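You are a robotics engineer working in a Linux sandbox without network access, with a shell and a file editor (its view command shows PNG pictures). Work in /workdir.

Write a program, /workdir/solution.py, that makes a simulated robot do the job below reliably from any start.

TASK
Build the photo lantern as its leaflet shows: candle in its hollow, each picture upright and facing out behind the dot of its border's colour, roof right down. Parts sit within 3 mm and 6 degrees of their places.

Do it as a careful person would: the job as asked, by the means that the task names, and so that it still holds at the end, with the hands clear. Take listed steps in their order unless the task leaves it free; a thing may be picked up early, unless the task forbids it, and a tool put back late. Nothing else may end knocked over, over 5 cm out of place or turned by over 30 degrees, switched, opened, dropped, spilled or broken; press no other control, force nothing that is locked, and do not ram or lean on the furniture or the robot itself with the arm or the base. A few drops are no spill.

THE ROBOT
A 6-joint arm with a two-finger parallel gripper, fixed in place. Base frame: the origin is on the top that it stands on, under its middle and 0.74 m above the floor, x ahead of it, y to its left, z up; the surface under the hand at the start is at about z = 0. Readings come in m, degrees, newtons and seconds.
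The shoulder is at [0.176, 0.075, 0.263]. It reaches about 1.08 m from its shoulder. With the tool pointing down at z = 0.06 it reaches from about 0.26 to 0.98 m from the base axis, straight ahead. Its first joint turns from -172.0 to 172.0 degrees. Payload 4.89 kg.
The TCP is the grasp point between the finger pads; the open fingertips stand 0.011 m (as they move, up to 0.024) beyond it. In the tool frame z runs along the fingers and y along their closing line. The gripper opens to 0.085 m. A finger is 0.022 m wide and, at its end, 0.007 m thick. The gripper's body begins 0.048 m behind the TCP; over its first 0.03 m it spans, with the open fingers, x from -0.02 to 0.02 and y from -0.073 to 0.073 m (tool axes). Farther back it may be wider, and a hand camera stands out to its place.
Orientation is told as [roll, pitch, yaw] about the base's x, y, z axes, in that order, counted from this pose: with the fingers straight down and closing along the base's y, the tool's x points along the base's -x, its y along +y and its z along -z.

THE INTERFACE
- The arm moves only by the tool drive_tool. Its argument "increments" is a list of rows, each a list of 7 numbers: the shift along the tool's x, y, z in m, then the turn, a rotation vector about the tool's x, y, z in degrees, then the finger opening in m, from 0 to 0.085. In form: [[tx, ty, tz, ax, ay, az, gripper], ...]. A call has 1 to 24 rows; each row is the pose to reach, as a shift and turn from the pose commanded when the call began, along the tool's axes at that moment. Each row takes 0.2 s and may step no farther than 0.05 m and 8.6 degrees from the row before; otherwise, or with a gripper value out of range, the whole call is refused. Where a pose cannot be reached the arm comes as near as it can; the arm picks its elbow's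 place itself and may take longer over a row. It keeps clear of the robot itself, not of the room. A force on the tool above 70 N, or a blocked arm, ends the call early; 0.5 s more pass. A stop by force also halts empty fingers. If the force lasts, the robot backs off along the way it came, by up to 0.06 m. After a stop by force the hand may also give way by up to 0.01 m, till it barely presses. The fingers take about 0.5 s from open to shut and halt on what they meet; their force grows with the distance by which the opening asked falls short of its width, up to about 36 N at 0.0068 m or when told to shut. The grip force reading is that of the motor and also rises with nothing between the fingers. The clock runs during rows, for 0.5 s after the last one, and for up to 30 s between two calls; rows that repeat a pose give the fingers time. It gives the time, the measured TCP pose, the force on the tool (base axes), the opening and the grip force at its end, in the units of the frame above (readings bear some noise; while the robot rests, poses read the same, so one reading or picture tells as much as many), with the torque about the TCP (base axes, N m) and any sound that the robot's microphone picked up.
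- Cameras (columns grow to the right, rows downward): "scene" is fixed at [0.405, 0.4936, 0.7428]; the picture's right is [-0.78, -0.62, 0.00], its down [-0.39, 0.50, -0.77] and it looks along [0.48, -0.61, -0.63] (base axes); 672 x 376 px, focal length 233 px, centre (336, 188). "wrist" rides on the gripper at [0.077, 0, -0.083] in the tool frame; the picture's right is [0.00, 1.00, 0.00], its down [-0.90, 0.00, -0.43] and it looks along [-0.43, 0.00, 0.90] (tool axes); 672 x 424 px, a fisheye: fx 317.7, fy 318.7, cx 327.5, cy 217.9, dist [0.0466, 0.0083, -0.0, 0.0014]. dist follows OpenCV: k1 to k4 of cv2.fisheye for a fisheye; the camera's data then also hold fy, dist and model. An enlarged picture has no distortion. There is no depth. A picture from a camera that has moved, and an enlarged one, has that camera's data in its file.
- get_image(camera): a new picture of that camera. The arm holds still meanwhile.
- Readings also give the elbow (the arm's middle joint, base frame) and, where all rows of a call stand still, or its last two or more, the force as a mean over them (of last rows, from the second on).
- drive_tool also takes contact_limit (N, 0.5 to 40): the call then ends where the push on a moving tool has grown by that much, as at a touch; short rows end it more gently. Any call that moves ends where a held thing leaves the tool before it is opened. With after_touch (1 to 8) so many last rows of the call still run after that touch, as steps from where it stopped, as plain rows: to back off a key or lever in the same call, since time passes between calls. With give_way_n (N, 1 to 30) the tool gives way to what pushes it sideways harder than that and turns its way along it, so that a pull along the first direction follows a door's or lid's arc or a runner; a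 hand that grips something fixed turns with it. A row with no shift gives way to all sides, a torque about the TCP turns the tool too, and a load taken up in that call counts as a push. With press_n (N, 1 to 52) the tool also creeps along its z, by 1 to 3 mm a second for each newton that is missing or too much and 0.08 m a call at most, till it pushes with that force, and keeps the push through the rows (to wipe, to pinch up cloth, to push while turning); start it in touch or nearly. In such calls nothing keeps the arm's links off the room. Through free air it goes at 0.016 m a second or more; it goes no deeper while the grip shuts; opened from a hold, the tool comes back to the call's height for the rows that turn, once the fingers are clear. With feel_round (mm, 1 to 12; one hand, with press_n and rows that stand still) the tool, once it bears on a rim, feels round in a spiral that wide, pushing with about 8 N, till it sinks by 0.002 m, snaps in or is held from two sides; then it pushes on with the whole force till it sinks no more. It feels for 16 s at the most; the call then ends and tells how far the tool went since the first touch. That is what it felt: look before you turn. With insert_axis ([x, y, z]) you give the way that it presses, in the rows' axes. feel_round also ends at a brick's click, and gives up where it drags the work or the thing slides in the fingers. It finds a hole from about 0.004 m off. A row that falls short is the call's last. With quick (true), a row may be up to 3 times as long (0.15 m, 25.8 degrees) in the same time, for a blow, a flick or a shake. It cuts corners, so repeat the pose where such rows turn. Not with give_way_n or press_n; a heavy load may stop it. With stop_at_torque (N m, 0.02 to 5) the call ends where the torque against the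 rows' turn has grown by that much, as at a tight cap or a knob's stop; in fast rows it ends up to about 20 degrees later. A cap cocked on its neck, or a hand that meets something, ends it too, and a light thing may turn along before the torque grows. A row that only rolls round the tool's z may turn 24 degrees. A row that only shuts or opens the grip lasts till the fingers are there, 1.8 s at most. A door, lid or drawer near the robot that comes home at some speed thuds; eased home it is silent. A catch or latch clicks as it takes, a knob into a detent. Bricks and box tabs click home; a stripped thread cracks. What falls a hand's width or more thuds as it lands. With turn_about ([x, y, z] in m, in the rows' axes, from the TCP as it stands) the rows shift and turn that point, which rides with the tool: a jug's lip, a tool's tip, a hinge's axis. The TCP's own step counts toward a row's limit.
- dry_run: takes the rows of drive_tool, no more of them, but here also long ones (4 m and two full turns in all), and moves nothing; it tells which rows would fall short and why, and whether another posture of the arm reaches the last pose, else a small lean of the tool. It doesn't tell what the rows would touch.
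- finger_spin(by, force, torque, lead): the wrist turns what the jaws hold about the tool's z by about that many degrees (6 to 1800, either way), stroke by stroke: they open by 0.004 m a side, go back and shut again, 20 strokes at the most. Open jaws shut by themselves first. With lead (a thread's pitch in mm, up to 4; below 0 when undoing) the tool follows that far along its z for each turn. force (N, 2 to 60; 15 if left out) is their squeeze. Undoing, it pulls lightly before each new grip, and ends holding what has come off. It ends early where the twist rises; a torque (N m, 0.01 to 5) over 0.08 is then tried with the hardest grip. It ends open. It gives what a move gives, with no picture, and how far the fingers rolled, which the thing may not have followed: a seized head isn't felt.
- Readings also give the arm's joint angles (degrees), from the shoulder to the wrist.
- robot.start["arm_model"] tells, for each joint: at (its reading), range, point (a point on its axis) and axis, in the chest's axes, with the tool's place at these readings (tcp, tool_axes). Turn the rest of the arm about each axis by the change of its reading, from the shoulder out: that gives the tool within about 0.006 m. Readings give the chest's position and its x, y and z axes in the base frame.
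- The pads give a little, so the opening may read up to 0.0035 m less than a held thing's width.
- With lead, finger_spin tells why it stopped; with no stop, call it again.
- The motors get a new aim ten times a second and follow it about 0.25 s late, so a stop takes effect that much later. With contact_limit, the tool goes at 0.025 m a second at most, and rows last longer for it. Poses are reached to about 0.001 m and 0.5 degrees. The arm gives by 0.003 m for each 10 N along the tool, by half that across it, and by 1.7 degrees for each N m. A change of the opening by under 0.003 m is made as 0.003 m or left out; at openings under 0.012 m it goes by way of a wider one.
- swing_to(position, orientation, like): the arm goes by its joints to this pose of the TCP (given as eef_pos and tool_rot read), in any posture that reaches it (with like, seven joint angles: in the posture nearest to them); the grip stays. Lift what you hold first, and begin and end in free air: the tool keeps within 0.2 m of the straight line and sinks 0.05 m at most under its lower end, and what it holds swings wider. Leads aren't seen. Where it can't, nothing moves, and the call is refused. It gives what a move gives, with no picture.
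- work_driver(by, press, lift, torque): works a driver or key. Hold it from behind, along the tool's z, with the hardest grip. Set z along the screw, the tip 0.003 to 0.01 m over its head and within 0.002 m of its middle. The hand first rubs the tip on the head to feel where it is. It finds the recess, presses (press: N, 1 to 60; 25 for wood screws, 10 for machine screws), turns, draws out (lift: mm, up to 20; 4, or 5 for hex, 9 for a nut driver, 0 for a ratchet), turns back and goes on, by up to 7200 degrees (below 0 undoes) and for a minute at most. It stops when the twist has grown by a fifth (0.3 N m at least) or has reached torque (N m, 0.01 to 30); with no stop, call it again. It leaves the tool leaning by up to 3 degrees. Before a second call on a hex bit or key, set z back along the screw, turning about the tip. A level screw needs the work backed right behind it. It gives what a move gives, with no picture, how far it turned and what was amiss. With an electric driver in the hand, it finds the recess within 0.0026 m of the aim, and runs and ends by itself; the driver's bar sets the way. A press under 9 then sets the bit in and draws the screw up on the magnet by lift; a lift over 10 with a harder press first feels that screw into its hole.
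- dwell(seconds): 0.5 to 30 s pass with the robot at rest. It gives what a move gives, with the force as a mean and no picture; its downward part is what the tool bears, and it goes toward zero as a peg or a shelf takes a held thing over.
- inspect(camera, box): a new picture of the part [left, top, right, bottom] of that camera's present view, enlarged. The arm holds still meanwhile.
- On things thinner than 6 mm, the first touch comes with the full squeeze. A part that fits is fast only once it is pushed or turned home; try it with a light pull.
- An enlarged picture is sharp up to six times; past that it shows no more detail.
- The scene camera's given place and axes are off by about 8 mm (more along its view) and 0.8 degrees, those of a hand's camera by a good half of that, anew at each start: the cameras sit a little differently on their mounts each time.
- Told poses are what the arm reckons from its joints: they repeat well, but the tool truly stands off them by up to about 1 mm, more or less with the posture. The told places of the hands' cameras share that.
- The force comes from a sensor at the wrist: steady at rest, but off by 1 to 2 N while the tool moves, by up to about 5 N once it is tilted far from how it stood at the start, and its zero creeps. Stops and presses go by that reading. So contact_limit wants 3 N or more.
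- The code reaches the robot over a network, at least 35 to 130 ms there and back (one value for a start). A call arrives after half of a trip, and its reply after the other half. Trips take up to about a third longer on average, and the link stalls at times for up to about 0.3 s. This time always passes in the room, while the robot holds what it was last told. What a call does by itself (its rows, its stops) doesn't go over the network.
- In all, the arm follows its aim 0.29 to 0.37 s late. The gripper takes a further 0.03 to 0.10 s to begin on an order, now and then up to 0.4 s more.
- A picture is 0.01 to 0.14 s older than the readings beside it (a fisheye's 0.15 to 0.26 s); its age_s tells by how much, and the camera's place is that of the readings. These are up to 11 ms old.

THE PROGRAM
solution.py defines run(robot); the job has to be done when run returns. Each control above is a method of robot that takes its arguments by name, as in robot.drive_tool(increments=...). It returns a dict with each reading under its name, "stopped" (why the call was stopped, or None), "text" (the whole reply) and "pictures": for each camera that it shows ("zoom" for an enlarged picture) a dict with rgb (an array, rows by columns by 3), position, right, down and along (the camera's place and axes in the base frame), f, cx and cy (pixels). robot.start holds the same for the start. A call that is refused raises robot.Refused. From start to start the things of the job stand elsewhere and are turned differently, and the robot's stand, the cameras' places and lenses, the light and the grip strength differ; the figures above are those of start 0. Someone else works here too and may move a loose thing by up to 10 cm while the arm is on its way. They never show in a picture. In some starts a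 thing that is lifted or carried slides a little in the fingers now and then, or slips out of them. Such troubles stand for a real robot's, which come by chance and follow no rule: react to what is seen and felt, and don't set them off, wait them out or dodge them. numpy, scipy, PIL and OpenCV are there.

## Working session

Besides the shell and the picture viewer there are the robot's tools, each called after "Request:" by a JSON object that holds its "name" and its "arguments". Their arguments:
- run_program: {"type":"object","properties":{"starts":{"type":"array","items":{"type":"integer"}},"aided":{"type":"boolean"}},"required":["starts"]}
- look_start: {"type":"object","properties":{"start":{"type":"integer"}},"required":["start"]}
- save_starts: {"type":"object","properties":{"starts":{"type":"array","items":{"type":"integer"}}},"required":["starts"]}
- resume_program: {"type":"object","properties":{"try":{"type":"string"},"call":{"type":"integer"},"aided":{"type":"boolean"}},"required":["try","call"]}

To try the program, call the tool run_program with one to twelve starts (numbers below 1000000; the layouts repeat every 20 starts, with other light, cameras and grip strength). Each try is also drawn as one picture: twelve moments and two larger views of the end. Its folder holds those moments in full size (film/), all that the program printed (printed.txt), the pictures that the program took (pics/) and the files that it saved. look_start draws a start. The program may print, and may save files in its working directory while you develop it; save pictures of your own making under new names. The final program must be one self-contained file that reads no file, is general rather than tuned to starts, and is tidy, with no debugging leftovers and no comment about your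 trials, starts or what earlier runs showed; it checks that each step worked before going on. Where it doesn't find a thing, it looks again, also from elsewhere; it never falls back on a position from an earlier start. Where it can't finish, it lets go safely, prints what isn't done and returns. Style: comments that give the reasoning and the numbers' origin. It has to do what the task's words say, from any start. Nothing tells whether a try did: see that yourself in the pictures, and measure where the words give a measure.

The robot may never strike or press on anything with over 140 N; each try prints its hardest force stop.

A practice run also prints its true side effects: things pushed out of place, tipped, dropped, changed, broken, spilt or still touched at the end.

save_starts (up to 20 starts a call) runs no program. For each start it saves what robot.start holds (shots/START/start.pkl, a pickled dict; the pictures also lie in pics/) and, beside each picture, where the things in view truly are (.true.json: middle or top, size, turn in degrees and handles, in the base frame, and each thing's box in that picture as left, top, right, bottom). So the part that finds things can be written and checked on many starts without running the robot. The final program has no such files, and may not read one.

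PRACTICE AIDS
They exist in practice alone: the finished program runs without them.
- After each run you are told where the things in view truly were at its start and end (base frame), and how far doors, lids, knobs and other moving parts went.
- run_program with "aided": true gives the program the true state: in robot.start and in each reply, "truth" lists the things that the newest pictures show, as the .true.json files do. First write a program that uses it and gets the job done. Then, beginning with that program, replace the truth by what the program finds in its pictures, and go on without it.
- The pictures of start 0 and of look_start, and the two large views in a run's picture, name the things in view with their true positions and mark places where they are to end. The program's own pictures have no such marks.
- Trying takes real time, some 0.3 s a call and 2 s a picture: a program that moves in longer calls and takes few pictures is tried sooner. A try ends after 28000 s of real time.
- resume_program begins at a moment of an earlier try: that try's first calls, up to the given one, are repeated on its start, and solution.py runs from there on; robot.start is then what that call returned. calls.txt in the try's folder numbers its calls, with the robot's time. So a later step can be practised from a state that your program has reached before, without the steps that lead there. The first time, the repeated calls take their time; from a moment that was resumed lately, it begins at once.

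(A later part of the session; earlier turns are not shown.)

```bash
cd /workdir; cat src/10_geom.py src/20_shapes.py src/30_view.py
```

```text
import functools
import itertools
from collections import namedtuple

import cv2
import numpy as np
from scipy.optimize import least_squares
from scipy.spatial.transform import Rotation

MM = 0.001


class Trouble(Exception):
    """A step went wrong in a way that another attempt may mend."""


# ---------------------------------------------------------------------------------------------
# Poses are 4 x 4 matrices in metres; turns are rotation vectors in degrees.
# ---------------------------------------------------------------------------------------------

def shift(x=0.0, y=0.0, z=0.0):
    T = np.eye(4)
    T[:3, 3] = x, y, z
    return T


def turn(x=0.0, y=0.0, z=0.0):
    T = np.eye(4)
    T[:3, :3] = Rotation.from_rotvec([x, y, z], degrees=True).as_matrix()
    return T


def from_steps(steps):
    """Pose (or stack of poses) from six numbers each: a shift in mm and a turn in degrees."""
    steps = np.asarray(steps, float)
    T = np.zeros(steps.shape[:-1] + (4, 4))
    T[..., :3, :3] = Rotation.from_rotvec(steps[..., 3:], degrees=True).as_matrix()
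    T[..., :3, 3] = steps[..., :3] * MM
    T[..., 3, 3] = 1
    return T


def to_steps(T):
    return np.r_[T[:3, 3] / MM, Rotation.from_matrix(T[:3, :3]).as_rotvec(degrees=True)]


def between(A, B):
    """Pose B in the axes of pose A."""
    return np.linalg.inv(A) @ B


def carry(T, points):
    return np.asarray(points, float) @ T[:3, :3].T + T[:3, 3]


def carry_all(poses, points):
    """The points at each of a stack of poses."""
    return points @ poses[:, :3, :3].transpose(0, 2, 1) + poses[:, None, :3, 3]


def heading(T):
    """Direction of a pose's x axis, seen from above, in degrees."""
    return np.degrees(np.arctan2(T[1, 0], T[0, 0]))


def lean(T):
    """Angle between a pose's z axis and the vertical, in degrees."""
    return np.degrees(np.arccos(np.clip(T[2, 2], -1, 1)))


def upright(T):
    return shift(*T[:3, 3]) @ turn(z=heading(T))


def at_height(T, z):
    return shift(z=z - T[2, 3]) @ T


def wrap(angle, period=360.0):
    return (angle + period / 2) % period - period / 2


def norm(v, axis=None):
    return np.linalg.norm(v, axis=axis)


DOWN = turn(y=180)      # the tool's axes when its told orientation is [0, 0, 0]


def hand_down(x, y, z, yaw):
    return shift(x, y, z) @ turn(z=yaw) @ DOWN


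# ---------------------------------------------------------------------------------------------
# The kit, as measured in enlarged pictures (mm in the shapes, m in the constants).
# ---------------------------------------------------------------------------------------------

class Shape:
    """A part as the cameras see it: points on its edges, and convex solids that hide things."""

    def __init__(self):
        self.points, self.tangents = np.zeros((0, 3)), np.zeros((0, 3))
        self.solids = []

    def add(self, points, tangents):
        self.points = np.vstack([self.points, points * MM])
        self.tangents = np.vstack([self.tangents, tangents])

    def line(self, a, b, count):
        a, b = np.array(a, float), np.array(b, float)
        along = (np.arange(count)[:, None] + 0.75) / (count + 0.5)      # keeps off the corners
        self.add(a + (b - a) * along, np.tile((b - a) / norm(b - a), (count, 1)))

    def square(self, x, y, z, half, count):
        corners = [(x + i * half, y + j * half, z) for i, j in CORNERS]
        for a, b in zip(corners, corners[1:] + corners[:1]):
            self.line(a, b, count)

    def circle(self, x, y, z, radius, count):
        a = np.arange(count) * 2 * np.pi / count
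        c, s, zero = np.cos(a), np.sin(a), np.zeros(count)
        self.add(np.c_[x + radius * c, y + radius * s, z + zero], np.c_[-s, c, zero])

    def box(self, low, high, counts=(0, 0, 0)):
        """A solid box, with so many points on each of its edges along x, y and z."""
        low, high = np.minimum(low, high).astype(float), np.maximum(low, high).astype(float)
        self.solids.append((np.vstack([np.eye(3), -np.eye(3)]), np.r_[high, -low] * MM))
        for axis, count in enumerate(counts):
            for a in itertools.product(*zip(low, high)):
                if count and a[axis] == low[axis]:
                    self.line(a, np.where(np.arange(3) == axis, high, a), count)

    def cylinder(self, radius, bottom, top):
        a = np.arange(16) * np.pi / 8
        normals = np.vstack([np.c_[np.cos(a), np.sin(a), 0 * a], [[0, 0, 1], [0, 0, -1]]])
        self.solids.append((normals, np.r_[np.full(16, radius * 0.98), top, -bottom] * MM))

    def hides(self, pose, eye, points, margin):
        """Which points lie behind this shape, grown by the margin, as seen from the eye."""
        local = np.linalg.inv(pose)
        eye = carry(local, eye)
        rays = carry(local, points) - eye
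        hidden = np.zeros(len(points), bool)
        for normals, offsets in self.solids:
            speed = rays @ normals.T + 1e-12
            reach = (offsets + margin - normals @ eye) / speed
            enter = np.where(speed < 0, reach, 0).max(1)
            leave = np.where(speed > 0, reach, 1).min(1)
            hidden |= enter < np.minimum(leave, 1)
        return hidden

    def distance(self, pose, points):
        """How far the nearest of the points is from this shape, at the least."""
        local = carry(np.linalg.inv(pose), points)
        return min((local @ normals.T - offsets).max(1).min(initial=np.inf) for normals, offsets in self.solids)


CORNERS = [(1, 1), (-1, 1), (-1, -1), (1, -1)]
MAT_Z = 0.009           # top of the work mat
BASE_TOP = 0.035
RACK_TOP = 0.023
PITCH = 0.040           # the posts' holes, from the base's middle along both axes
HOLLOW_DEPTH = 0.006
POST_BODY, TENON = 0.100, 0.011
PANE_HEIGHT = 0.098


def base_shape():
    """Origin in the middle of the top face."""
    s = Shape()
    s.box((-62, -62, -26), (62, 62, -1.5))      # a little low, so as not to hide what stands on it
    s.square(0, 0, 0, 62, 24)
    s.circle(0, 0, 0, 19.5, 24)
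    for i, j in CORNERS:
        s.square(40 * i, 40 * j, 0, 4.76, 4)
        s.circle(26.25 * (i + j), 26.25 * (j - i), 0, 6.45, 12)
    return s


def post_shape():
    """Origin in the lower shoulder: four bars with 3.5 mm grooves between, 9 mm tenons."""
    s = Shape()
    for i, j in CORNERS:
        s.box((1.75 * i, 1.75 * j, 0), (7 * i, 7 * j, 100), (3, 3, 0))
        for x, y in (7, 7), (7, 1.75), (1.75, 7):
            s.line((x * i, y * j, 0), (x * i, y * j, 100), 16)
    s.box((-3.5, -3.5, 0), (3.5, 3.5, 100))
    for bottom, top in (-11, 0), (100, 111):
        s.box((-4.2, -4.2, bottom), (4.2, 4.2, top))
    for z in -10.4, 110.4:          # the tenons' edges are rounded by about 1 mm
        s.square(0, 0, z, 4.4, 3)
    return s


def pane_shape():
    """Origin in the middle of the lower edge; the picture faces +y."""
    s = Shape()
    s.box((-36, -1.5, 0), (36, 1.5, 98), (12, 6, 14))
    for y, side in itertools.product((-1.5, 1.5), (-1, 1)):     # the border's inner edge, on both faces
        s.line((25.3 * side, y, 8.5), (25.3 * side, y, 89.5), 12)
        s.line((-25.3, y, 49 + 40.5 * side), (25.3, y, 49 + 40.5 * side), 8)
    return s


def candle_shape():
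    s = Shape()
    s.cylinder(19, 0, 15.5)     # 16 mm high, less half of its bevel
    s.cylinder(4, 16, 35)
    s.circle(0, 0, 0, 19, 40)
    s.circle(0, 0, 15.5, 18.9, 40)
    return s


def roof_shape():
    """Origin in the middle of the underside: a slab, a low pyramid and a knob with a lip."""
    s = Shape()
    s.box((-54, -54, 0), (54, 54, 13.5), (24, 24, 4))
    s.cylinder(14, 13.5, 60)
    s.cylinder(16, 60, 64)
    s.circle(0, 0, 36, 14, 32)
    s.circle(0, 0, 64, 16, 32)
    return s


def block(half_x, half_y, bottom, top, counts=(8, 4, 0)):
    s = Shape()
    s.box((-half_x, -half_y, bottom), (half_x, half_y, top), counts)
    return s


def fingertip(opening):
    """How far the fingertips stand beyond the TCP: 11 mm when open, 24 mm when shut."""
    return 0.024 - 0.013 * (opening / 0.085) ** 2.3


@functools.lru_cache
def hand_shape(opening, camera=False):
    """The gripper in the tool's axes: pads, links and body; if asked, with the camera on its stalk."""
    s = Shape()
    gap, tip = opening / 2 / MM, fingertip(opening) / MM
    boxes = [((-38, -45, -200), (38, 45, -66)), ((-62, -22, -125), (-38, 22, -76))]
    boxes += [((38, -20, -120), (104, 20, -72))] * camera
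    for side in 1, -1:
        boxes += [((-11, side * gap, tip - 40), (11, side * (gap + 8), tip)),
                  ((-14, side * (gap + 5), tip - 45), (14, side * (gap + 20), tip - 18)),
                  ((-20, side * (gap + 5), -90), (20, side * 75, tip - 42))]
    for low, high in boxes:
        s.box(low, high, (2, 2, 3))
        s.add(np.array(list(itertools.product(*zip(low, high)))), np.zeros((8, 3)))
    return s


def wrist_points(tool):
    """Points along the three wrist housings, from the arm's model: the first joint's axis is at
    x = 0.06, and the last two axes cross 0.242 m behind the TCP, 0.134 m left of the forearm."""
    last = carry(tool, [0, 0, -0.242])
    out = last[:2] - [0.06, 0]
    angle = np.arctan2(out[1], out[0]) - np.arcsin(min(1, 0.134 / norm(out)))
    left = np.array([-np.sin(angle), np.cos(angle), 0])
    back = np.cross(left, tool[:3, 2])
    middle = last + 0.1 * back / max(norm(back), 0.1)
    return np.vstack([np.linspace(last, middle, 3), np.linspace(middle, middle - 0.127 * left, 3)])


WRIST_RADIUS = 0.06
BASE, POST, PANE, CANDLE, ROOF = base_shape(), post_shape(), pane_shape(), candle_shape(), roof_shape()
RACK = block(27, 14, -14, -0.5)     # the stretch of the rack that is round one post
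STAND = block(47.5, 14, 0, 16)
PLATE = block(151, 216, 67, 102, (0, 0, 0))     # the arm's foot, in the base frame; it overhangs the mat
MAT_HALF = np.array([0.38, 0.17])
# (shape, pose) in the mat's axes, with y toward the leaflet: the mat, the table, the leaflet that
# leans back by 27 degrees from just beyond the mat, and the wall behind it.
SURROUNDINGS = [(block(380, 170, 0, 9, (0, 0, 0)), shift()),
                (block(2000, 2000, -500, 0, (0, 0, 0)), shift()),
                (block(340, 150, 0, 300, (0, 0, 0)), shift(y=0.185) @ turn(x=-27) @ shift(y=0.15)),
                (block(2000, 500, 0, 2000, (0, 0, 0)), shift(y=0.39 + 0.5))]


# ---------------------------------------------------------------------------------------------
# Pictures, and fitting a shape's edges to them.
# ---------------------------------------------------------------------------------------------

class View:
    """A picture with its camera's pose, and the (shape, pose) pairs that may block the view."""

    def __init__(self, picture, pose, blockers=(), tool=None):
        self.rgb = picture["rgb"].astype(np.float32)
        self.pose, self.eye, self.tool = pose, pose[:3, 3], tool
        self.blockers = list(blockers)
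        self.focal = np.array([picture["f"], picture.get("fy", picture["f"])], float)
        self.centre = np.array([picture["cx"], picture["cy"]], float)
        self.dist = picture["dist"] if picture.get("model") == "fisheye" else None
        self.size = np.array(self.rgb.shape[1::-1])

    def project(self, points):
        v = (np.asarray(points) - self.eye) @ self.pose[:3, :3]
        if self.dist is None:
            return self.centre + self.focal * v[..., :2] / np.maximum(v[..., 2:], 1e-4)
        r = np.hypot(v[..., 0], v[..., 1]) + 1e-12
        angle = np.arctan2(r, v[..., 2])
        bent = angle * np.polyval([*self.dist[::-1], 1], angle ** 2)
        return self.centre + self.focal * v[..., :2] * (bent / r)[..., None]

    def scale(self, points):
        """Pixels for each metre across the view at these points."""
        v = (np.asarray(points) - self.eye) @ self.pose[:3, :3]
        return self.focal[0] / (np.maximum(v[..., 2], 1e-4) if self.dist is None else norm(v, -1))

    def shows(self, points, others=(), margin=1.0 * MM):
        uv = self.project(points)
        seen = ((uv > 4) & (uv < self.size - 5)).all(-1)
        for shape, pose in self.blockers + list(others):
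            seen &= ~shape.hides(pose, self.eye, points, margin)
        return seen

    def outline(self, shape, pose, others=()):
        """The shape's edge points that can be seen: their numbers, pixels and unit normals."""
        points = carry(pose, shape.points)
        uv = self.project(points)
        along = self.project(points + 1e-4 * shape.tangents @ pose[:3, :3].T) - uv
        length = norm(along, 1) + 1e-12
        seen = self.shows(points, others) & ~shape.hides(pose, self.eye, points, -0.03 * MM)
        seen &= length > 0.15e-4 * self.scale(points)       # not edges that point at the camera
        return np.flatnonzero(seen), uv[seen], (along[:, ::-1] * [1, -1] / length[:, None])[seen]


def sample(image, uv):
    """Bilinear look-up at pixel positions of any array shape."""
    flat = uv.reshape(-1, 2).astype(np.float32)
    rows = -(-len(flat) // 4096)            # remap wants a grid with sides under 32767
    grid = np.resize(flat, (rows, min(len(flat), 4096), 2))
    got = cv2.remap(image, grid, None, cv2.INTER_LINEAR, borderMode=cv2.BORDER_REPLICATE)
    return got.reshape(-1, *image.shape[2:])[:len(flat)].reshape(uv.shape[:-1] + image.shape[2:])


EDGE_CONTRAST = 9.0     # colour step over two pixels (of 255) that stands clear of the grain


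def nearest_edges(view, uv, normals, reach):
    """Offset in pixels along each normal to the best colour step, and whether there is one."""
    steps = np.arange(-np.ceil(reach) - 2, np.ceil(reach) + 2.1, 0.5)
    tangents = normals[:, ::-1] * [1, -1]
    line = uv[:, None] + normals[:, None] * steps[:, None]
    profile = np.mean([sample(view.rgb, line + k * tangents[:, None]) for k in (-2, -1, 0, 1, 2)], 0)
    change, steps = norm(profile[:, 4:] - profile[:, :-4], 2), steps[2:-2]
    left, middle, right = change[:, :-4], change[:, 2:-2], change[:, 4:]
    peak = (middle >= change[:, 1:-3]) & (middle >= change[:, 3:-1]) & (middle > EDGE_CONTRAST)
    merit = peak * np.sqrt(middle) * np.exp(-0.5 * (steps[2:-2] / reach) ** 2)
    pick = np.arange(len(uv)), merit.argmax(1)
    bend = np.minimum(left[pick] - 2 * middle[pick] + right[pick], -1e-6)
    return steps[2:-2][pick[1]] + np.clip(0.5 * (left[pick] - right[pick]) / bend, -0.5, 0.5), peak[pick]


def nudged(guess, axes, steps):
    """The guess, moved by steps (mm and degrees) along and about the given axes."""
    return axes @ from_steps(steps) @ between(axes, guess)


def fit(view, shape, guess, spread, others=(), axes=None, reach=1.5 * MM):
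    """Moves the guess till the shape's edges lie on the picture's edges.

    spread: how far the guess may be off, in mm and degrees, in its own axes or those given.
    Returns the pose and the share of the visible edge points that have an edge within a pixel,
    or within the 0.15 mm to which the shapes are right.
    """
    axes = guess if axes is None else axes
    spread = np.maximum(spread, 1e-3)
    x, share = np.zeros(6), 0.0
    for stage in 1, 0.6, 0.35, 0.2, 0.1, 0.1:
        pose = nudged(guess, axes, x)
        index, uv, normals = view.outline(shape, pose, others)
        if len(index) < 12:
            return guess, 0.0
        scale = view.scale(pose[:3, 3])
        close = max(1.0, 0.15 * MM * scale)
        pixels = max(1.5 * close, stage * reach * scale)
        offset, ok = nearest_edges(view, uv, normals, pixels)
        share = np.mean(ok & (abs(offset) < close))
        points, goal = shape.points[index[ok]], ((uv * normals).sum(1) + offset)[ok]

        def misses(x):
            uv = view.project(carry(nudged(guess, axes, x), points))
            return ((uv * normals[ok]).sum(1) - goal) / (pixels / 4)

        for _ in range(4):      # Gauss-Newton with Cauchy weights, held by the guess's spread
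            r = misses(x)
            J = np.array([misses(x + 1e-3 * e) - r for e in np.eye(6)]).T / 1e-3
            JW = J.T / (1 + r ** 2) / 4         # neighbouring points share much of their error
            x = x - np.linalg.solve(JW @ J + np.diag(spread ** -2.0), JW @ r + x / spread ** 2)
    return nudged(guess, axes, x), share


def match(view, shape, guesses, limits, spread, others=(), axes=None):
    """Like fit, from farther off: first tries every step within the limits (mm and degrees)."""
    # Steps of 1 mm, or of the turn that moves the farthest point so far; a few thousand at most.
    pivot = guesses[0] if axes is None else axes
    lever = norm(carry(between(pivot, guesses[0]), shape.points) * [1, 1, limits[3] + limits[4] > 0], 1).max()
    steps = np.repeat([1.0, np.degrees(MM / lever)], 3)
    coarse = 1.0
    while np.prod(2 * (limits // (steps * coarse)) + 1) > 8000:
        coarse *= 1.15
    ticks = [np.arange(-(limit // step), limit // step + 1) * step for limit, step in zip(limits, steps * coarse)]
    moves = np.stack(np.meshgrid(*ticks), -1).reshape(-1, 6)
    width = max(1.0, 0.45 * coarse * MM * view.scale(guesses[0][:3, 3]))
    soft = cv2.GaussianBlur(view.rgb, (0, 0), 0.7 * width)
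    ranked = []
    for guess in guesses:
        index, _, normals = view.outline(shape, guess, others)
        if len(index) >= 12:
            poses = nudged(guess, guess if axes is None else axes, moves)
            uv = view.project(carry_all(poses, shape.points[index]))
            change = norm(sample(soft, uv + width * normals) - sample(soft, uv - width * normals), -1)
            merit = (change / (change + 2 * EDGE_CONTRAST)).mean(1)
            ranked += [(merit[k], poses[k]) for k in np.argsort(-merit)[:4]]
    starts = [guesses[0]] + [pose for _, pose in sorted(ranked, key=lambda r: -r[0])[:4]]
    fits = [fit(view, shape, start, spread, others, axes, coarse * 1.2 * MM) for start in starts]
    return max(fits, key=lambda f: f[1])



def disagreement(view, shape, seen, pose):
    """How far the shape's points at this pose are, in the picture, from where it was seen (mm)."""
    gap = view.project(carry(pose, shape.points)) - view.project(carry(seen, shape.points))
    return gap.ravel() / view.scale(seen[:3, 3]) / MM


def triangulate(sightings, shape):
    """The pose that best suits (view, pose fitted in it) pairs, each of which is vague in depth."""
    def misses(x):
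        return np.concatenate([disagreement(view, shape, seen, first @ from_steps(x)) for view, seen in sightings])

    first = sightings[0][1]
    return first @ from_steps(least_squares(misses, np.zeros(6), loss="soft_l1").x)
```

```bash
cd /workdir; cat src/35_paint.py src/40_arm.py src/50_camera.py
```

```text
# ---------------------------------------------------------------------------------------------
# Finding things by their colours.
# ---------------------------------------------------------------------------------------------

# A colour is told by three logarithms, which shade and exposure hardly change: brightness,
# red/green and blue/green, each relative to the mat. The limits lie halfway between the kit's
# colours and those of the mat and the wood, whose ratios are about (0.25, -0.35).
ANY = (-9, 9)
PAINTS = {
    "mat": ((-0.8, 0.25), (-0.06, 0.05), (-0.05, 0.07)),
    "white": ((0.1, 9), (-0.02, 0.16), (-0.2, 0.05)),
    "green": (ANY, (-9, -0.12), (-9, -0.25)),
    "blue": (ANY, (-9, 0.05), (0.13, 9)),
    "orange": (ANY, (0.4, 9), (-9, -0.38)),
    "red": (ANY, (0.48, 9), (-0.33, 9)),
    "brown": ((-9, -0.85), (0.15, 0.45), (-0.42, -0.1)),
    "teal": ((-9, -0.4), (-9, -0.2), (-0.15, 0.15)),
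    "yellow": ((-0.6, 9), (0.0, 0.36), (-9, -0.47)),
    "plain": (ANY, (0.03, 0.24), (-0.3, -0.03)),        # a pane's back
    "hole": ((-9, -0.1), (-0.1, 0.3), (-0.35, 0.15)),
}
SOFTNESS = np.array([0.06, 0.025, 0.025])       # about the grain in those three figures
WHITE_TONE = np.array([0.25, 0.09, -0.08])
SIDE_COLOURS = ["green", "blue", "orange", "red"]   # the leaflet's dots, anticlockwise from +x


def tones(rgb):
    logs = np.log(rgb + 12)         # the 12 calms the grain in the darkest parts
    return np.stack([logs.mean(-1), logs[..., 0] - logs[..., 1], logs[..., 2] - logs[..., 1]], -1)


def likeness(tone, paint):
    """From 0 to 1: how well tones, relative to the mat, suit a paint."""
    low, high = np.array(PAINTS[paint]).T
    inside = np.minimum(tone - low, high - tone) / SOFTNESS
    return (0.5 + 0.5 * np.tanh(inside / 2)).prod(-1).astype(np.float32)


def plane(middle, radius, step, z):
    ticks = np.arange(-radius, radius + step / 2, step)
    x, y = np.meshgrid(middle[0] + ticks, middle[1] + ticks, indexing="ij")
    return np.stack([x, y, np.full_like(x, z)], -1)


def mat_tone(view, near):
    """The mat is the bluest of the large bright areas round a point on it."""
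    points = plane(near, 0.2, 0.005, MAT_Z).reshape(-1, 3)
    points = points[view.shows(points)]
    if len(points) < 100:
        return None
    tone = tones(sample(view.rgb, view.project(points)))
    tone = tone[tone[:, 0] > np.quantile(tone[:, 0], 0.2)]
    blueness = tone[:, 2] - tone[:, 1]
    return np.median(tone[blueness > np.quantile(blueness, 0.7)], 0)


def against_mat(views, near):
    """(view, tones relative to the mat) for those views that show the mat round this point."""
    mats = [mat_tone(view, near) for view in views]
    return [(view, tones(view.rgb) - mat) for view, mat in zip(views, mats) if mat is not None]


def against_white(view):
    """The same where the mat's place isn't known yet; good for small spots on white alone. Each is
    compared with what surrounds it, and doubled, since blur thins out a spot of three pixels."""
    round_it = cv2.morphologyEx(cv2.blur(view.rgb, (2, 2)), cv2.MORPH_CLOSE, np.ones((17, 17)))
    return [(view, (tones(view.rgb) - tones(round_it)) * [1, 2, 2] + WHITE_TONE)]


def ring(radius, z, count=8):
    a = np.arange(count) * 2 * np.pi / count
    return np.c_[radius * np.cos(a), radius * np.sin(a), np.full(count, z)]


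def frame(half, z):
    return np.array([(half * i, half * j, z) for i in (-1, -0.5, 0, 0.5, 1) for j in (-1, -0.5, 0, 0.5, 1)
                     if max(abs(i), abs(j)) == 1])


# Marks say where a part shows which paint: (paint, weight, points in mm). A weight below 0 is for
# places just beside the part, so that a larger patch of the same colour doesn't pass for it.
BASE_MARKS = [(colour, 0.2, [dot]) for colour, dot in zip(SIDE_COLOURS, ring(52.5, 0, 4))] + [
    ("hole", 0.2, [(40 * i, 40 * j, 0) for i, j in CORNERS]),
    ("hole", -0.3, [(a * i, b * j, 0) for i, j in CORNERS for a, b in ((52, 22), (22, 52))])]
CANDLE_MARKS = [("white", 1, ring(13, 16)), ("white", -1, ring(27, 8))]
ROOF_MARKS = [("teal", 0.7, frame(47, 15)), ("teal", -0.7, frame(63, 8)), ("yellow", 0.3, ring(8, 65))]
POST_MARKS = [("brown", 1, [(0, 0, z) for z in range(10, 100, 16)]),
              ("brown", -1, np.vstack([ring(18, z, 4) for z in (26, 74)]))]
LYING_POST_MARKS = [("brown", 1, [(0, 0, z) for z in range(5, 100, 10)]),
                    ("brown", -0.7, np.vstack([ring(14, z, 8) for z in (15, 50, 85)])),
                    ("brown", -0.3, [(0, 0, -8), (0, 0, 108)])]


def pane_marks(colour):
    """For a pane in its stand, which hides the foot."""
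    border = [(x, 0, 96) for x in range(-30, 31, 10)] + [(x, 0, z) for x in (-33, 33) for z in (32, 48, 64, 80)]
    beside = [(x, 0, z) for x in (-46, 46) for z in (64, 96)]
    return [(colour, 1, border), (colour, -0.7, beside)]


def lying_pane_marks(colour):
    def outline(half_x, half_z):
        return [(x * half_x, 0, 49 + y * half_z) for x, y, _ in frame(1, 0)]

    return [(colour, 1, outline(31.5, 45)), (colour, -0.7, outline(41, 54))]


def squareness(view, pose, paint):
    """A pane's foot has its corners cut off by 2 mm. How much more paint the corners of its top
    have than those of its foot: near 1 if this pose is the right way up, near -1 if not."""
    face = 1.5 * np.sign(between(pose, view.pose)[1, 3])
    corners = [[(x, face, z) for x in (-35.5, 35.5)] for z in (97.5, 0.5)]
    top, foot = sample(paint, view.project(carry(pose, np.array(corners) * MM))).mean(1)
    return top - foot


def slid_pane(view, guess, pads, paint):
    """A held pane is seen edge on, and only two opposite corners tell how it sits in the pads.
    Returns the pose where its colour ends at both, and a merit of 0.5 for each clear end."""
    near = np.sign(between(guess, view.pose)[0, 3])
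    out = np.arange(-5.75, 6, 0.5)      # mm along the diagonal, from inside a corner to beyond it
    points = np.vstack([np.c_[end * near * (36 + out), 0 * out, 49 - end * (49 + out)] for end in (1, -1)]) * MM
    moves = np.array([(0, 0, z, 0, a, 0) for z in np.arange(-20, 4, 0.5) for a in np.arange(-5, 5.1, 0.2)])
    poses = nudged(guess, pads, moves)
    seen = sample(paint, view.project(carry_all(poses, points)))
    merit = seen @ np.tile(-np.sign(out), 2) / len(out)
    best = np.argmax(merit - 0.01 * moves[:, 4] ** 2 - 0.0002 * moves[:, 2] ** 2)   # it slides rather than turns
    return poses[best], merit[best]


class Survey:
    """Several views laid over each other on level planes, where only real things coincide."""

    def __init__(self, views, middle, radius, step):
        self.views, self.middle, self.radius, self.step = views, middle, radius, step
        self.samples = {}

    def layer(self, paint, z):
        """How much each point of the plane at this height looks like the paint, over all views."""
        if z not in self.samples:
            points = plane(self.middle, self.radius, self.step, z)
            self.samples[z] = [(sample(tone.astype(np.float32), view.project(points)),
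                                view.shows(points.reshape(-1, 3)).reshape(points.shape[:2]))
                               for view, tone in self.views]
        total = sum(likeness(tone, paint) * seen for tone, seen in self.samples[z])
        return total / np.maximum(sum(seen for _, seen in self.samples[z]), min(len(self.views), 1.5))

    def search(self, marks, rest, headings, count=1, z_step=MM):
        """The best (score, pose) pairs for a part that rests so, turned to any of the headings."""
        groups = [(paint, weight / len(points), carry(rest, np.array(points) * MM)) for paint, weight, points in marks]
        spots = [(paint, weight, p[:2], round(p[2] / z_step) * z_step) for paint, weight, points in groups for p in points]
        pad = int(max(norm(xy) for _, _, xy, _ in spots) / self.step) + 2
        layers = {key: np.pad(self.layer(*key), pad) for key in {(paint, z) for paint, _, _, z in spots}}
        size = len(plane(self.middle, self.radius, self.step, 0))
        scores = np.zeros((len(headings), size, size), np.float32)
        for score, angle in zip(scores, headings):
            R = turn(z=angle)[:2, :2]
            for paint, weight, xy, z in spots:
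                i, j = pad + np.round(R @ xy / self.step).astype(int)
                score += weight * layers[paint, z][i:i + size, j:j + size]
        best, found = scores.max(0), []
        for _ in range(count):
            i, j = np.unravel_index(best.argmax(), best.shape)
            x, y = self.middle[:2] - self.radius + np.array([i, j]) * self.step
            found.append((float(best[i, j]), shift(x, y) @ turn(z=headings[scores[:, i, j].argmax()]) @ rest))
            cv2.circle(best, (int(j), int(i)), int(0.03 / self.step), -1, -1)
        return found

    def mat_pose(self):
        """The largest patch of mat: x runs along it, y toward the side with the leaflet's white."""
        mask = cv2.morphologyEx(np.uint8(self.layer("mat", MAT_Z) > 0.25), cv2.MORPH_OPEN, np.ones((3, 3)))
        labels = cv2.connectedComponents(cv2.dilate(mask, np.ones((7, 7))))[1] * mask
        patch = labels == np.bincount(labels[labels > 0], minlength=2).argmax()
        if patch.sum() * self.step ** 2 < 0.1:      # square metres, of its 0.26
            raise Trouble("the mat can't be made out")
        points = plane(self.middle, self.radius, self.step, 0)
        middle, size, angle = cv2.minAreaRect(np.float32(points[patch][:, :2]))
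        pose = shift(*middle) @ turn(z=angle + 90 * (size[1] > size[0]))
        x, y, _ = np.moveaxis(carry(np.linalg.inv(pose), points), -1, 0)
        beside = (abs(x) < 0.2) & (abs(y) > 0.2) & (abs(y) < 0.3)
        return pose @ turn(z=0 if (self.layer("white", 0.06) * np.sign(y))[beside].sum() > 0 else 180)


def without(view, tone, things):
    """The tones with known things painted over as mat, so that they don't pass for another."""
    tone = tone.astype(np.float32)
    for shape, pose in things:
        hull = cv2.convexHull(np.int32(np.clip(view.project(carry(pose, shape.points)), -9999, 9999)))
        cv2.fillConvexPoly(tone, hull, (0, 0, 0))
        cv2.polylines(tone, [hull], True, (0, 0, 0), int(4 * MM * view.scale(pose[:3, 3])) + 3)
    return view, tone


def home_in(views, marks, guess, middle):
    """Moves a pose in all six freedoms till the marks lie on their paints in every view: scatters
    poses round the best so far, ever more tightly and on ever sharper pictures."""
    random = np.random.default_rng(0)
    paints = [{paint: likeness(tone, paint) for paint, _, _ in marks} for _, tone in views]
    best = (guess @ shift(z=middle))[None]
    for size in 12, 10, 8, 6, 4, 3, 2, 1.5, 1, 0.7:     # mm and degrees
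        poses = best[random.integers(len(best), size=2500)] @ from_steps(random.normal(0, size, (2500, 6)))
        score = 0
        for (view, _), maps in zip(views, paints):
            blur = (1 + 0.4 * size) * MM * view.scale(guess[:3, 3])
            soft = {paint: cv2.GaussianBlur(image, (0, 0), blur) for paint, image in maps.items()}
            for paint, weight, points in marks:
                uv = view.project(carry_all(poses, np.array(points) * MM - [0, 0, middle]))
                score = score + weight * sample(soft[paint], uv).mean(1)
        best = poses[np.argsort(-score)[:25]]
    return best[0] @ shift(z=-middle)

# ---------------------------------------------------------------------------------------------
# The arm.
# ---------------------------------------------------------------------------------------------

TRAVEL_Z = 0.30         # a held post, 111 mm long below the TCP, clears the 146 mm high lantern
ROW_SHIFT, ROW_TURN = 0.04, 8.0     # within the 0.05 m and 8.6 degrees allowed for a row
INNER_RADIUS = 0.28     # nearer to its own axis the arm meets itself
LATTICE = np.array([1, 1, 1, 0.5, 0.5, 0.5])    # the arm moves in whole mm and half degrees


def yaw_of(tool):
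    """The tool's yaw, taken from its closing line, which stays level when the tool leans."""
    return np.degrees(np.arctan2(-tool[0, 1], tool[1, 1]))


def straightened(tool):
    """A hand that leans far is set straight for travelling, lest its wrist swing wide."""
    return tool if lean(tool) > 150 else hand_down(*tool[:3, 3], yaw_of(tool))


def sweep(start, goal, spin, count):
    """Poses from start to goal that turn by `spin` about the vertical and keep off the robot."""
    rest = to_steps(between(turn(z=spin) @ start, goal))[3:]
    inner = min(INNER_RADIUS, norm(start[:2, 3]), norm(goal[:2, 3]))
    poses = []
    for t in np.arange(1, count + 1) / count:
        T = turn(z=spin * t) @ start @ turn(*rest * t)
        T[:3, 3] = (1 - t) * start[:3, 3] + t * goal[:3, 3]
        T[:2, 3] *= max(1, inner / norm(T[:2, 3]))
        poses.append(T)
    return poses


class Arm:
    """Moves are always reckoned from the measured pose, so that stops can't leave an offset."""

    def __init__(self, robot):
        self.robot, self.reading = robot, robot.start
        self.opening = 0.085

    @property
    def pose(self):
        T = shift(*self.reading["eef_pos"])
        T[:3, :3] = Rotation.from_euler("xyz", self.reading["tool_rot"], degrees=True).as_matrix()
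        return T @ DOWN

    @property
    def width(self):
        return self.reading["grip_width"]

    def rows(self, poses):
        rows, last = [], np.zeros(3)
        for T in poses:
            step = to_steps(between(self.pose, T))
            other = step[3:] * (1 - 360 / max(norm(step[3:]), 1e-9))    # the same turn, the long way
            last = min(step[3:], other, key=lambda v: norm(v - last)) if norm(last) > 90 else step[3:]
            rows.append([float(x) for x in (*step[:3] * MM, *last, self.opening)])
        return rows

    def drive(self, poses, **options):
        """Runs through the poses; returns why it was stopped, or None."""
        for first in range(0, len(poses), 20):      # 20 rows turn by less than half a turn
            self.reading = self.robot.drive_tool(increments=self.rows(poses[first:first + 20]), **options)
            if self.reading["stopped"]:
                return self.reading["stopped"]
        return None

    def fingers(self, opening):
        self.opening = opening
        self.drive([self.pose] * 3)

    def line(self, goal, step=ROW_SHIFT, **options):
        start = self.pose
        way = to_steps(between(start, goal))
        count = int(max(norm(way[:3]) * MM / step, norm(way[3:]) / ROW_TURN)) + 1
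        poses = [start @ from_steps(way * k / count) for k in range(1, count + 1)]
        return self.drive(poses + [goal] * ("contact_limit" not in options), **options)

    def go(self, goal, step=ROW_SHIFT):
        """A straight move through free air."""
        self.expect(goal, self.line(goal, step))

    def expect(self, goal, stopped):
        miss = to_steps(between(self.pose, goal))
        if stopped or norm(miss[:3]) > 8 or norm(miss[3:]) > 3:
            raise Trouble(f"the arm didn't get there ({stopped or 'it fell short'})")

    def settle(self, goal, point=(0, 0, 0)):
        """Takes out what is left of the way, so that a point that rides with the tool is true."""
        for _ in range(3):
            left = to_steps(between(self.pose, goal))
            spin = np.round(left[3:] / LATTICE[3:] * 0.85) * LATTICE[3:]
            aim = carry(between(self.pose, goal), point) - carry(turn(*spin), point)
            step = np.r_[np.round(aim / MM * 0.93), spin]
            if not step.any():
                return
            self.go(self.pose @ from_steps(step))

    def reaches(self, poses):
        return not self.robot.dry_run(increments=self.rows(poses)).get("would fall short")

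    def spin_to(self, goal, then=()):
        """The turn about the vertical by which the wrist gets over the goal, down to it and on
        through further poses; the short way round if the last joint allows. None if neither does."""
        high = max(TRAVEL_Z, goal[2, 3])
        start, short = at_height(self.pose, high), wrap(yaw_of(goal) - yaw_of(self.pose))
        start, over = straightened(start), at_height(goal, high)
        for spin in short, short - np.copysign(360, short):
            if self.reaches([start, *sweep(start, straightened(over), spin, 6), over, goal, *then]):
                return spin
        return None

    def rise(self, height=TRAVEL_Z):
        if self.pose[2, 3] < height - 0.01:
            self.go(at_height(self.pose, height))

    def swing(self, goal, spin):
        start = self.pose
        tilt = norm(to_steps(between(turn(z=spin) @ start, goal))[3:])
        count = int(max(norm((goal - start)[:3, 3]) / ROW_SHIFT, (abs(spin) + tilt) / ROW_TURN)) + 1
        self.expect(goal, self.drive(sweep(start, goal, spin, count) + [goal]))

    def travel(self, goal):
        """Up, across above everything, and down to the goal."""
        spin = self.spin_to(goal)
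        if spin is None:
            raise Trouble("a pose is out of reach")
        self.rise()
        over = at_height(goal, max(TRAVEL_Z, goal[2, 3]))
        if lean(self.pose) <= 150:
            self.go(straightened(self.pose))
        self.swing(straightened(over), spin)
        if lean(over) <= 150:
            self.go(over)
        if goal[2, 3] < TRAVEL_Z:
            self.go(goal)


# ---------------------------------------------------------------------------------------------
# The cameras.
# ---------------------------------------------------------------------------------------------

def told_pose(picture):
    u, _, v = np.linalg.svd(np.array([picture["right"], picture["down"], picture["along"]]).T)
    T = shift(*picture["position"])
    T[:3, :3] = u @ v           # the told axes are rounded
    return T


class Cameras:
    def __init__(self, robot, arm):
        self.robot, self.arm = robot, arm
        self.lens = robot.start["pictures"]["wrist"]
        # The wrist camera's place in the tool's axes as told: 25.5 degrees in toward the fingers.
        self.told_mount = shift(0.077, 0, -0.0835) @ turn(y=-25.5) @ turn(z=90)
        self.mount = self.told_mount

    def wrist_view(self, picture):
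        # A picture's axes are told in finer steps than tool_rot, so the tool's turn is read there.
        tool = told_pose(picture) @ np.linalg.inv(self.told_mount)
        tool[:3, 3] = self.arm.pose[:3, 3]
        return View(picture, tool @ self.mount, [(hand_shape(self.arm.width), tool)], tool)

    def wide(self):
        return self.wrist_view(self.robot.get_image(camera="wrist")["pictures"]["wrist"])

    def close_up(self, point, half):
        """An enlarged wrist picture that reaches `half` metres to either side of the point."""
        whole = View(self.lens, self.arm.pose @ self.mount)
        middle = np.clip(whole.project(point), 0, whole.size)
        pixels = max(30, half * whole.scale(point))
        box = np.clip([middle - pixels, middle + pixels], 0, whole.size).ravel()
        return self.wrist_view(self.robot.inspect(camera="wrist", box=[int(b) for b in box])["pictures"]["zoom"])

    def scene(self):
        picture = self.robot.get_image(camera="scene")["pictures"]["scene"]
        return View(picture, told_pose(picture))

    def learn_mount(self, sightings, base):
        """Finds the camera's true place on the hand from (view, base pose fitted in it) pairs.
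        Returns the base's pose, and what is left of the views' disagreement, in mm."""
        def misses(x):
            mount, truth = from_steps(x[:6]) @ self.mount, base @ from_steps(x[6:])
            return np.concatenate([disagreement(view, BASE, seen, view.pose @ between(view.tool @ mount, truth))
                                   for view, seen in sightings])

        best = least_squares(misses, np.zeros(12))
        self.mount = from_steps(best.x[:6]) @ self.mount
        return upright(base @ from_steps(best.x[6:])), np.sqrt(np.mean(best.fun ** 2))
```

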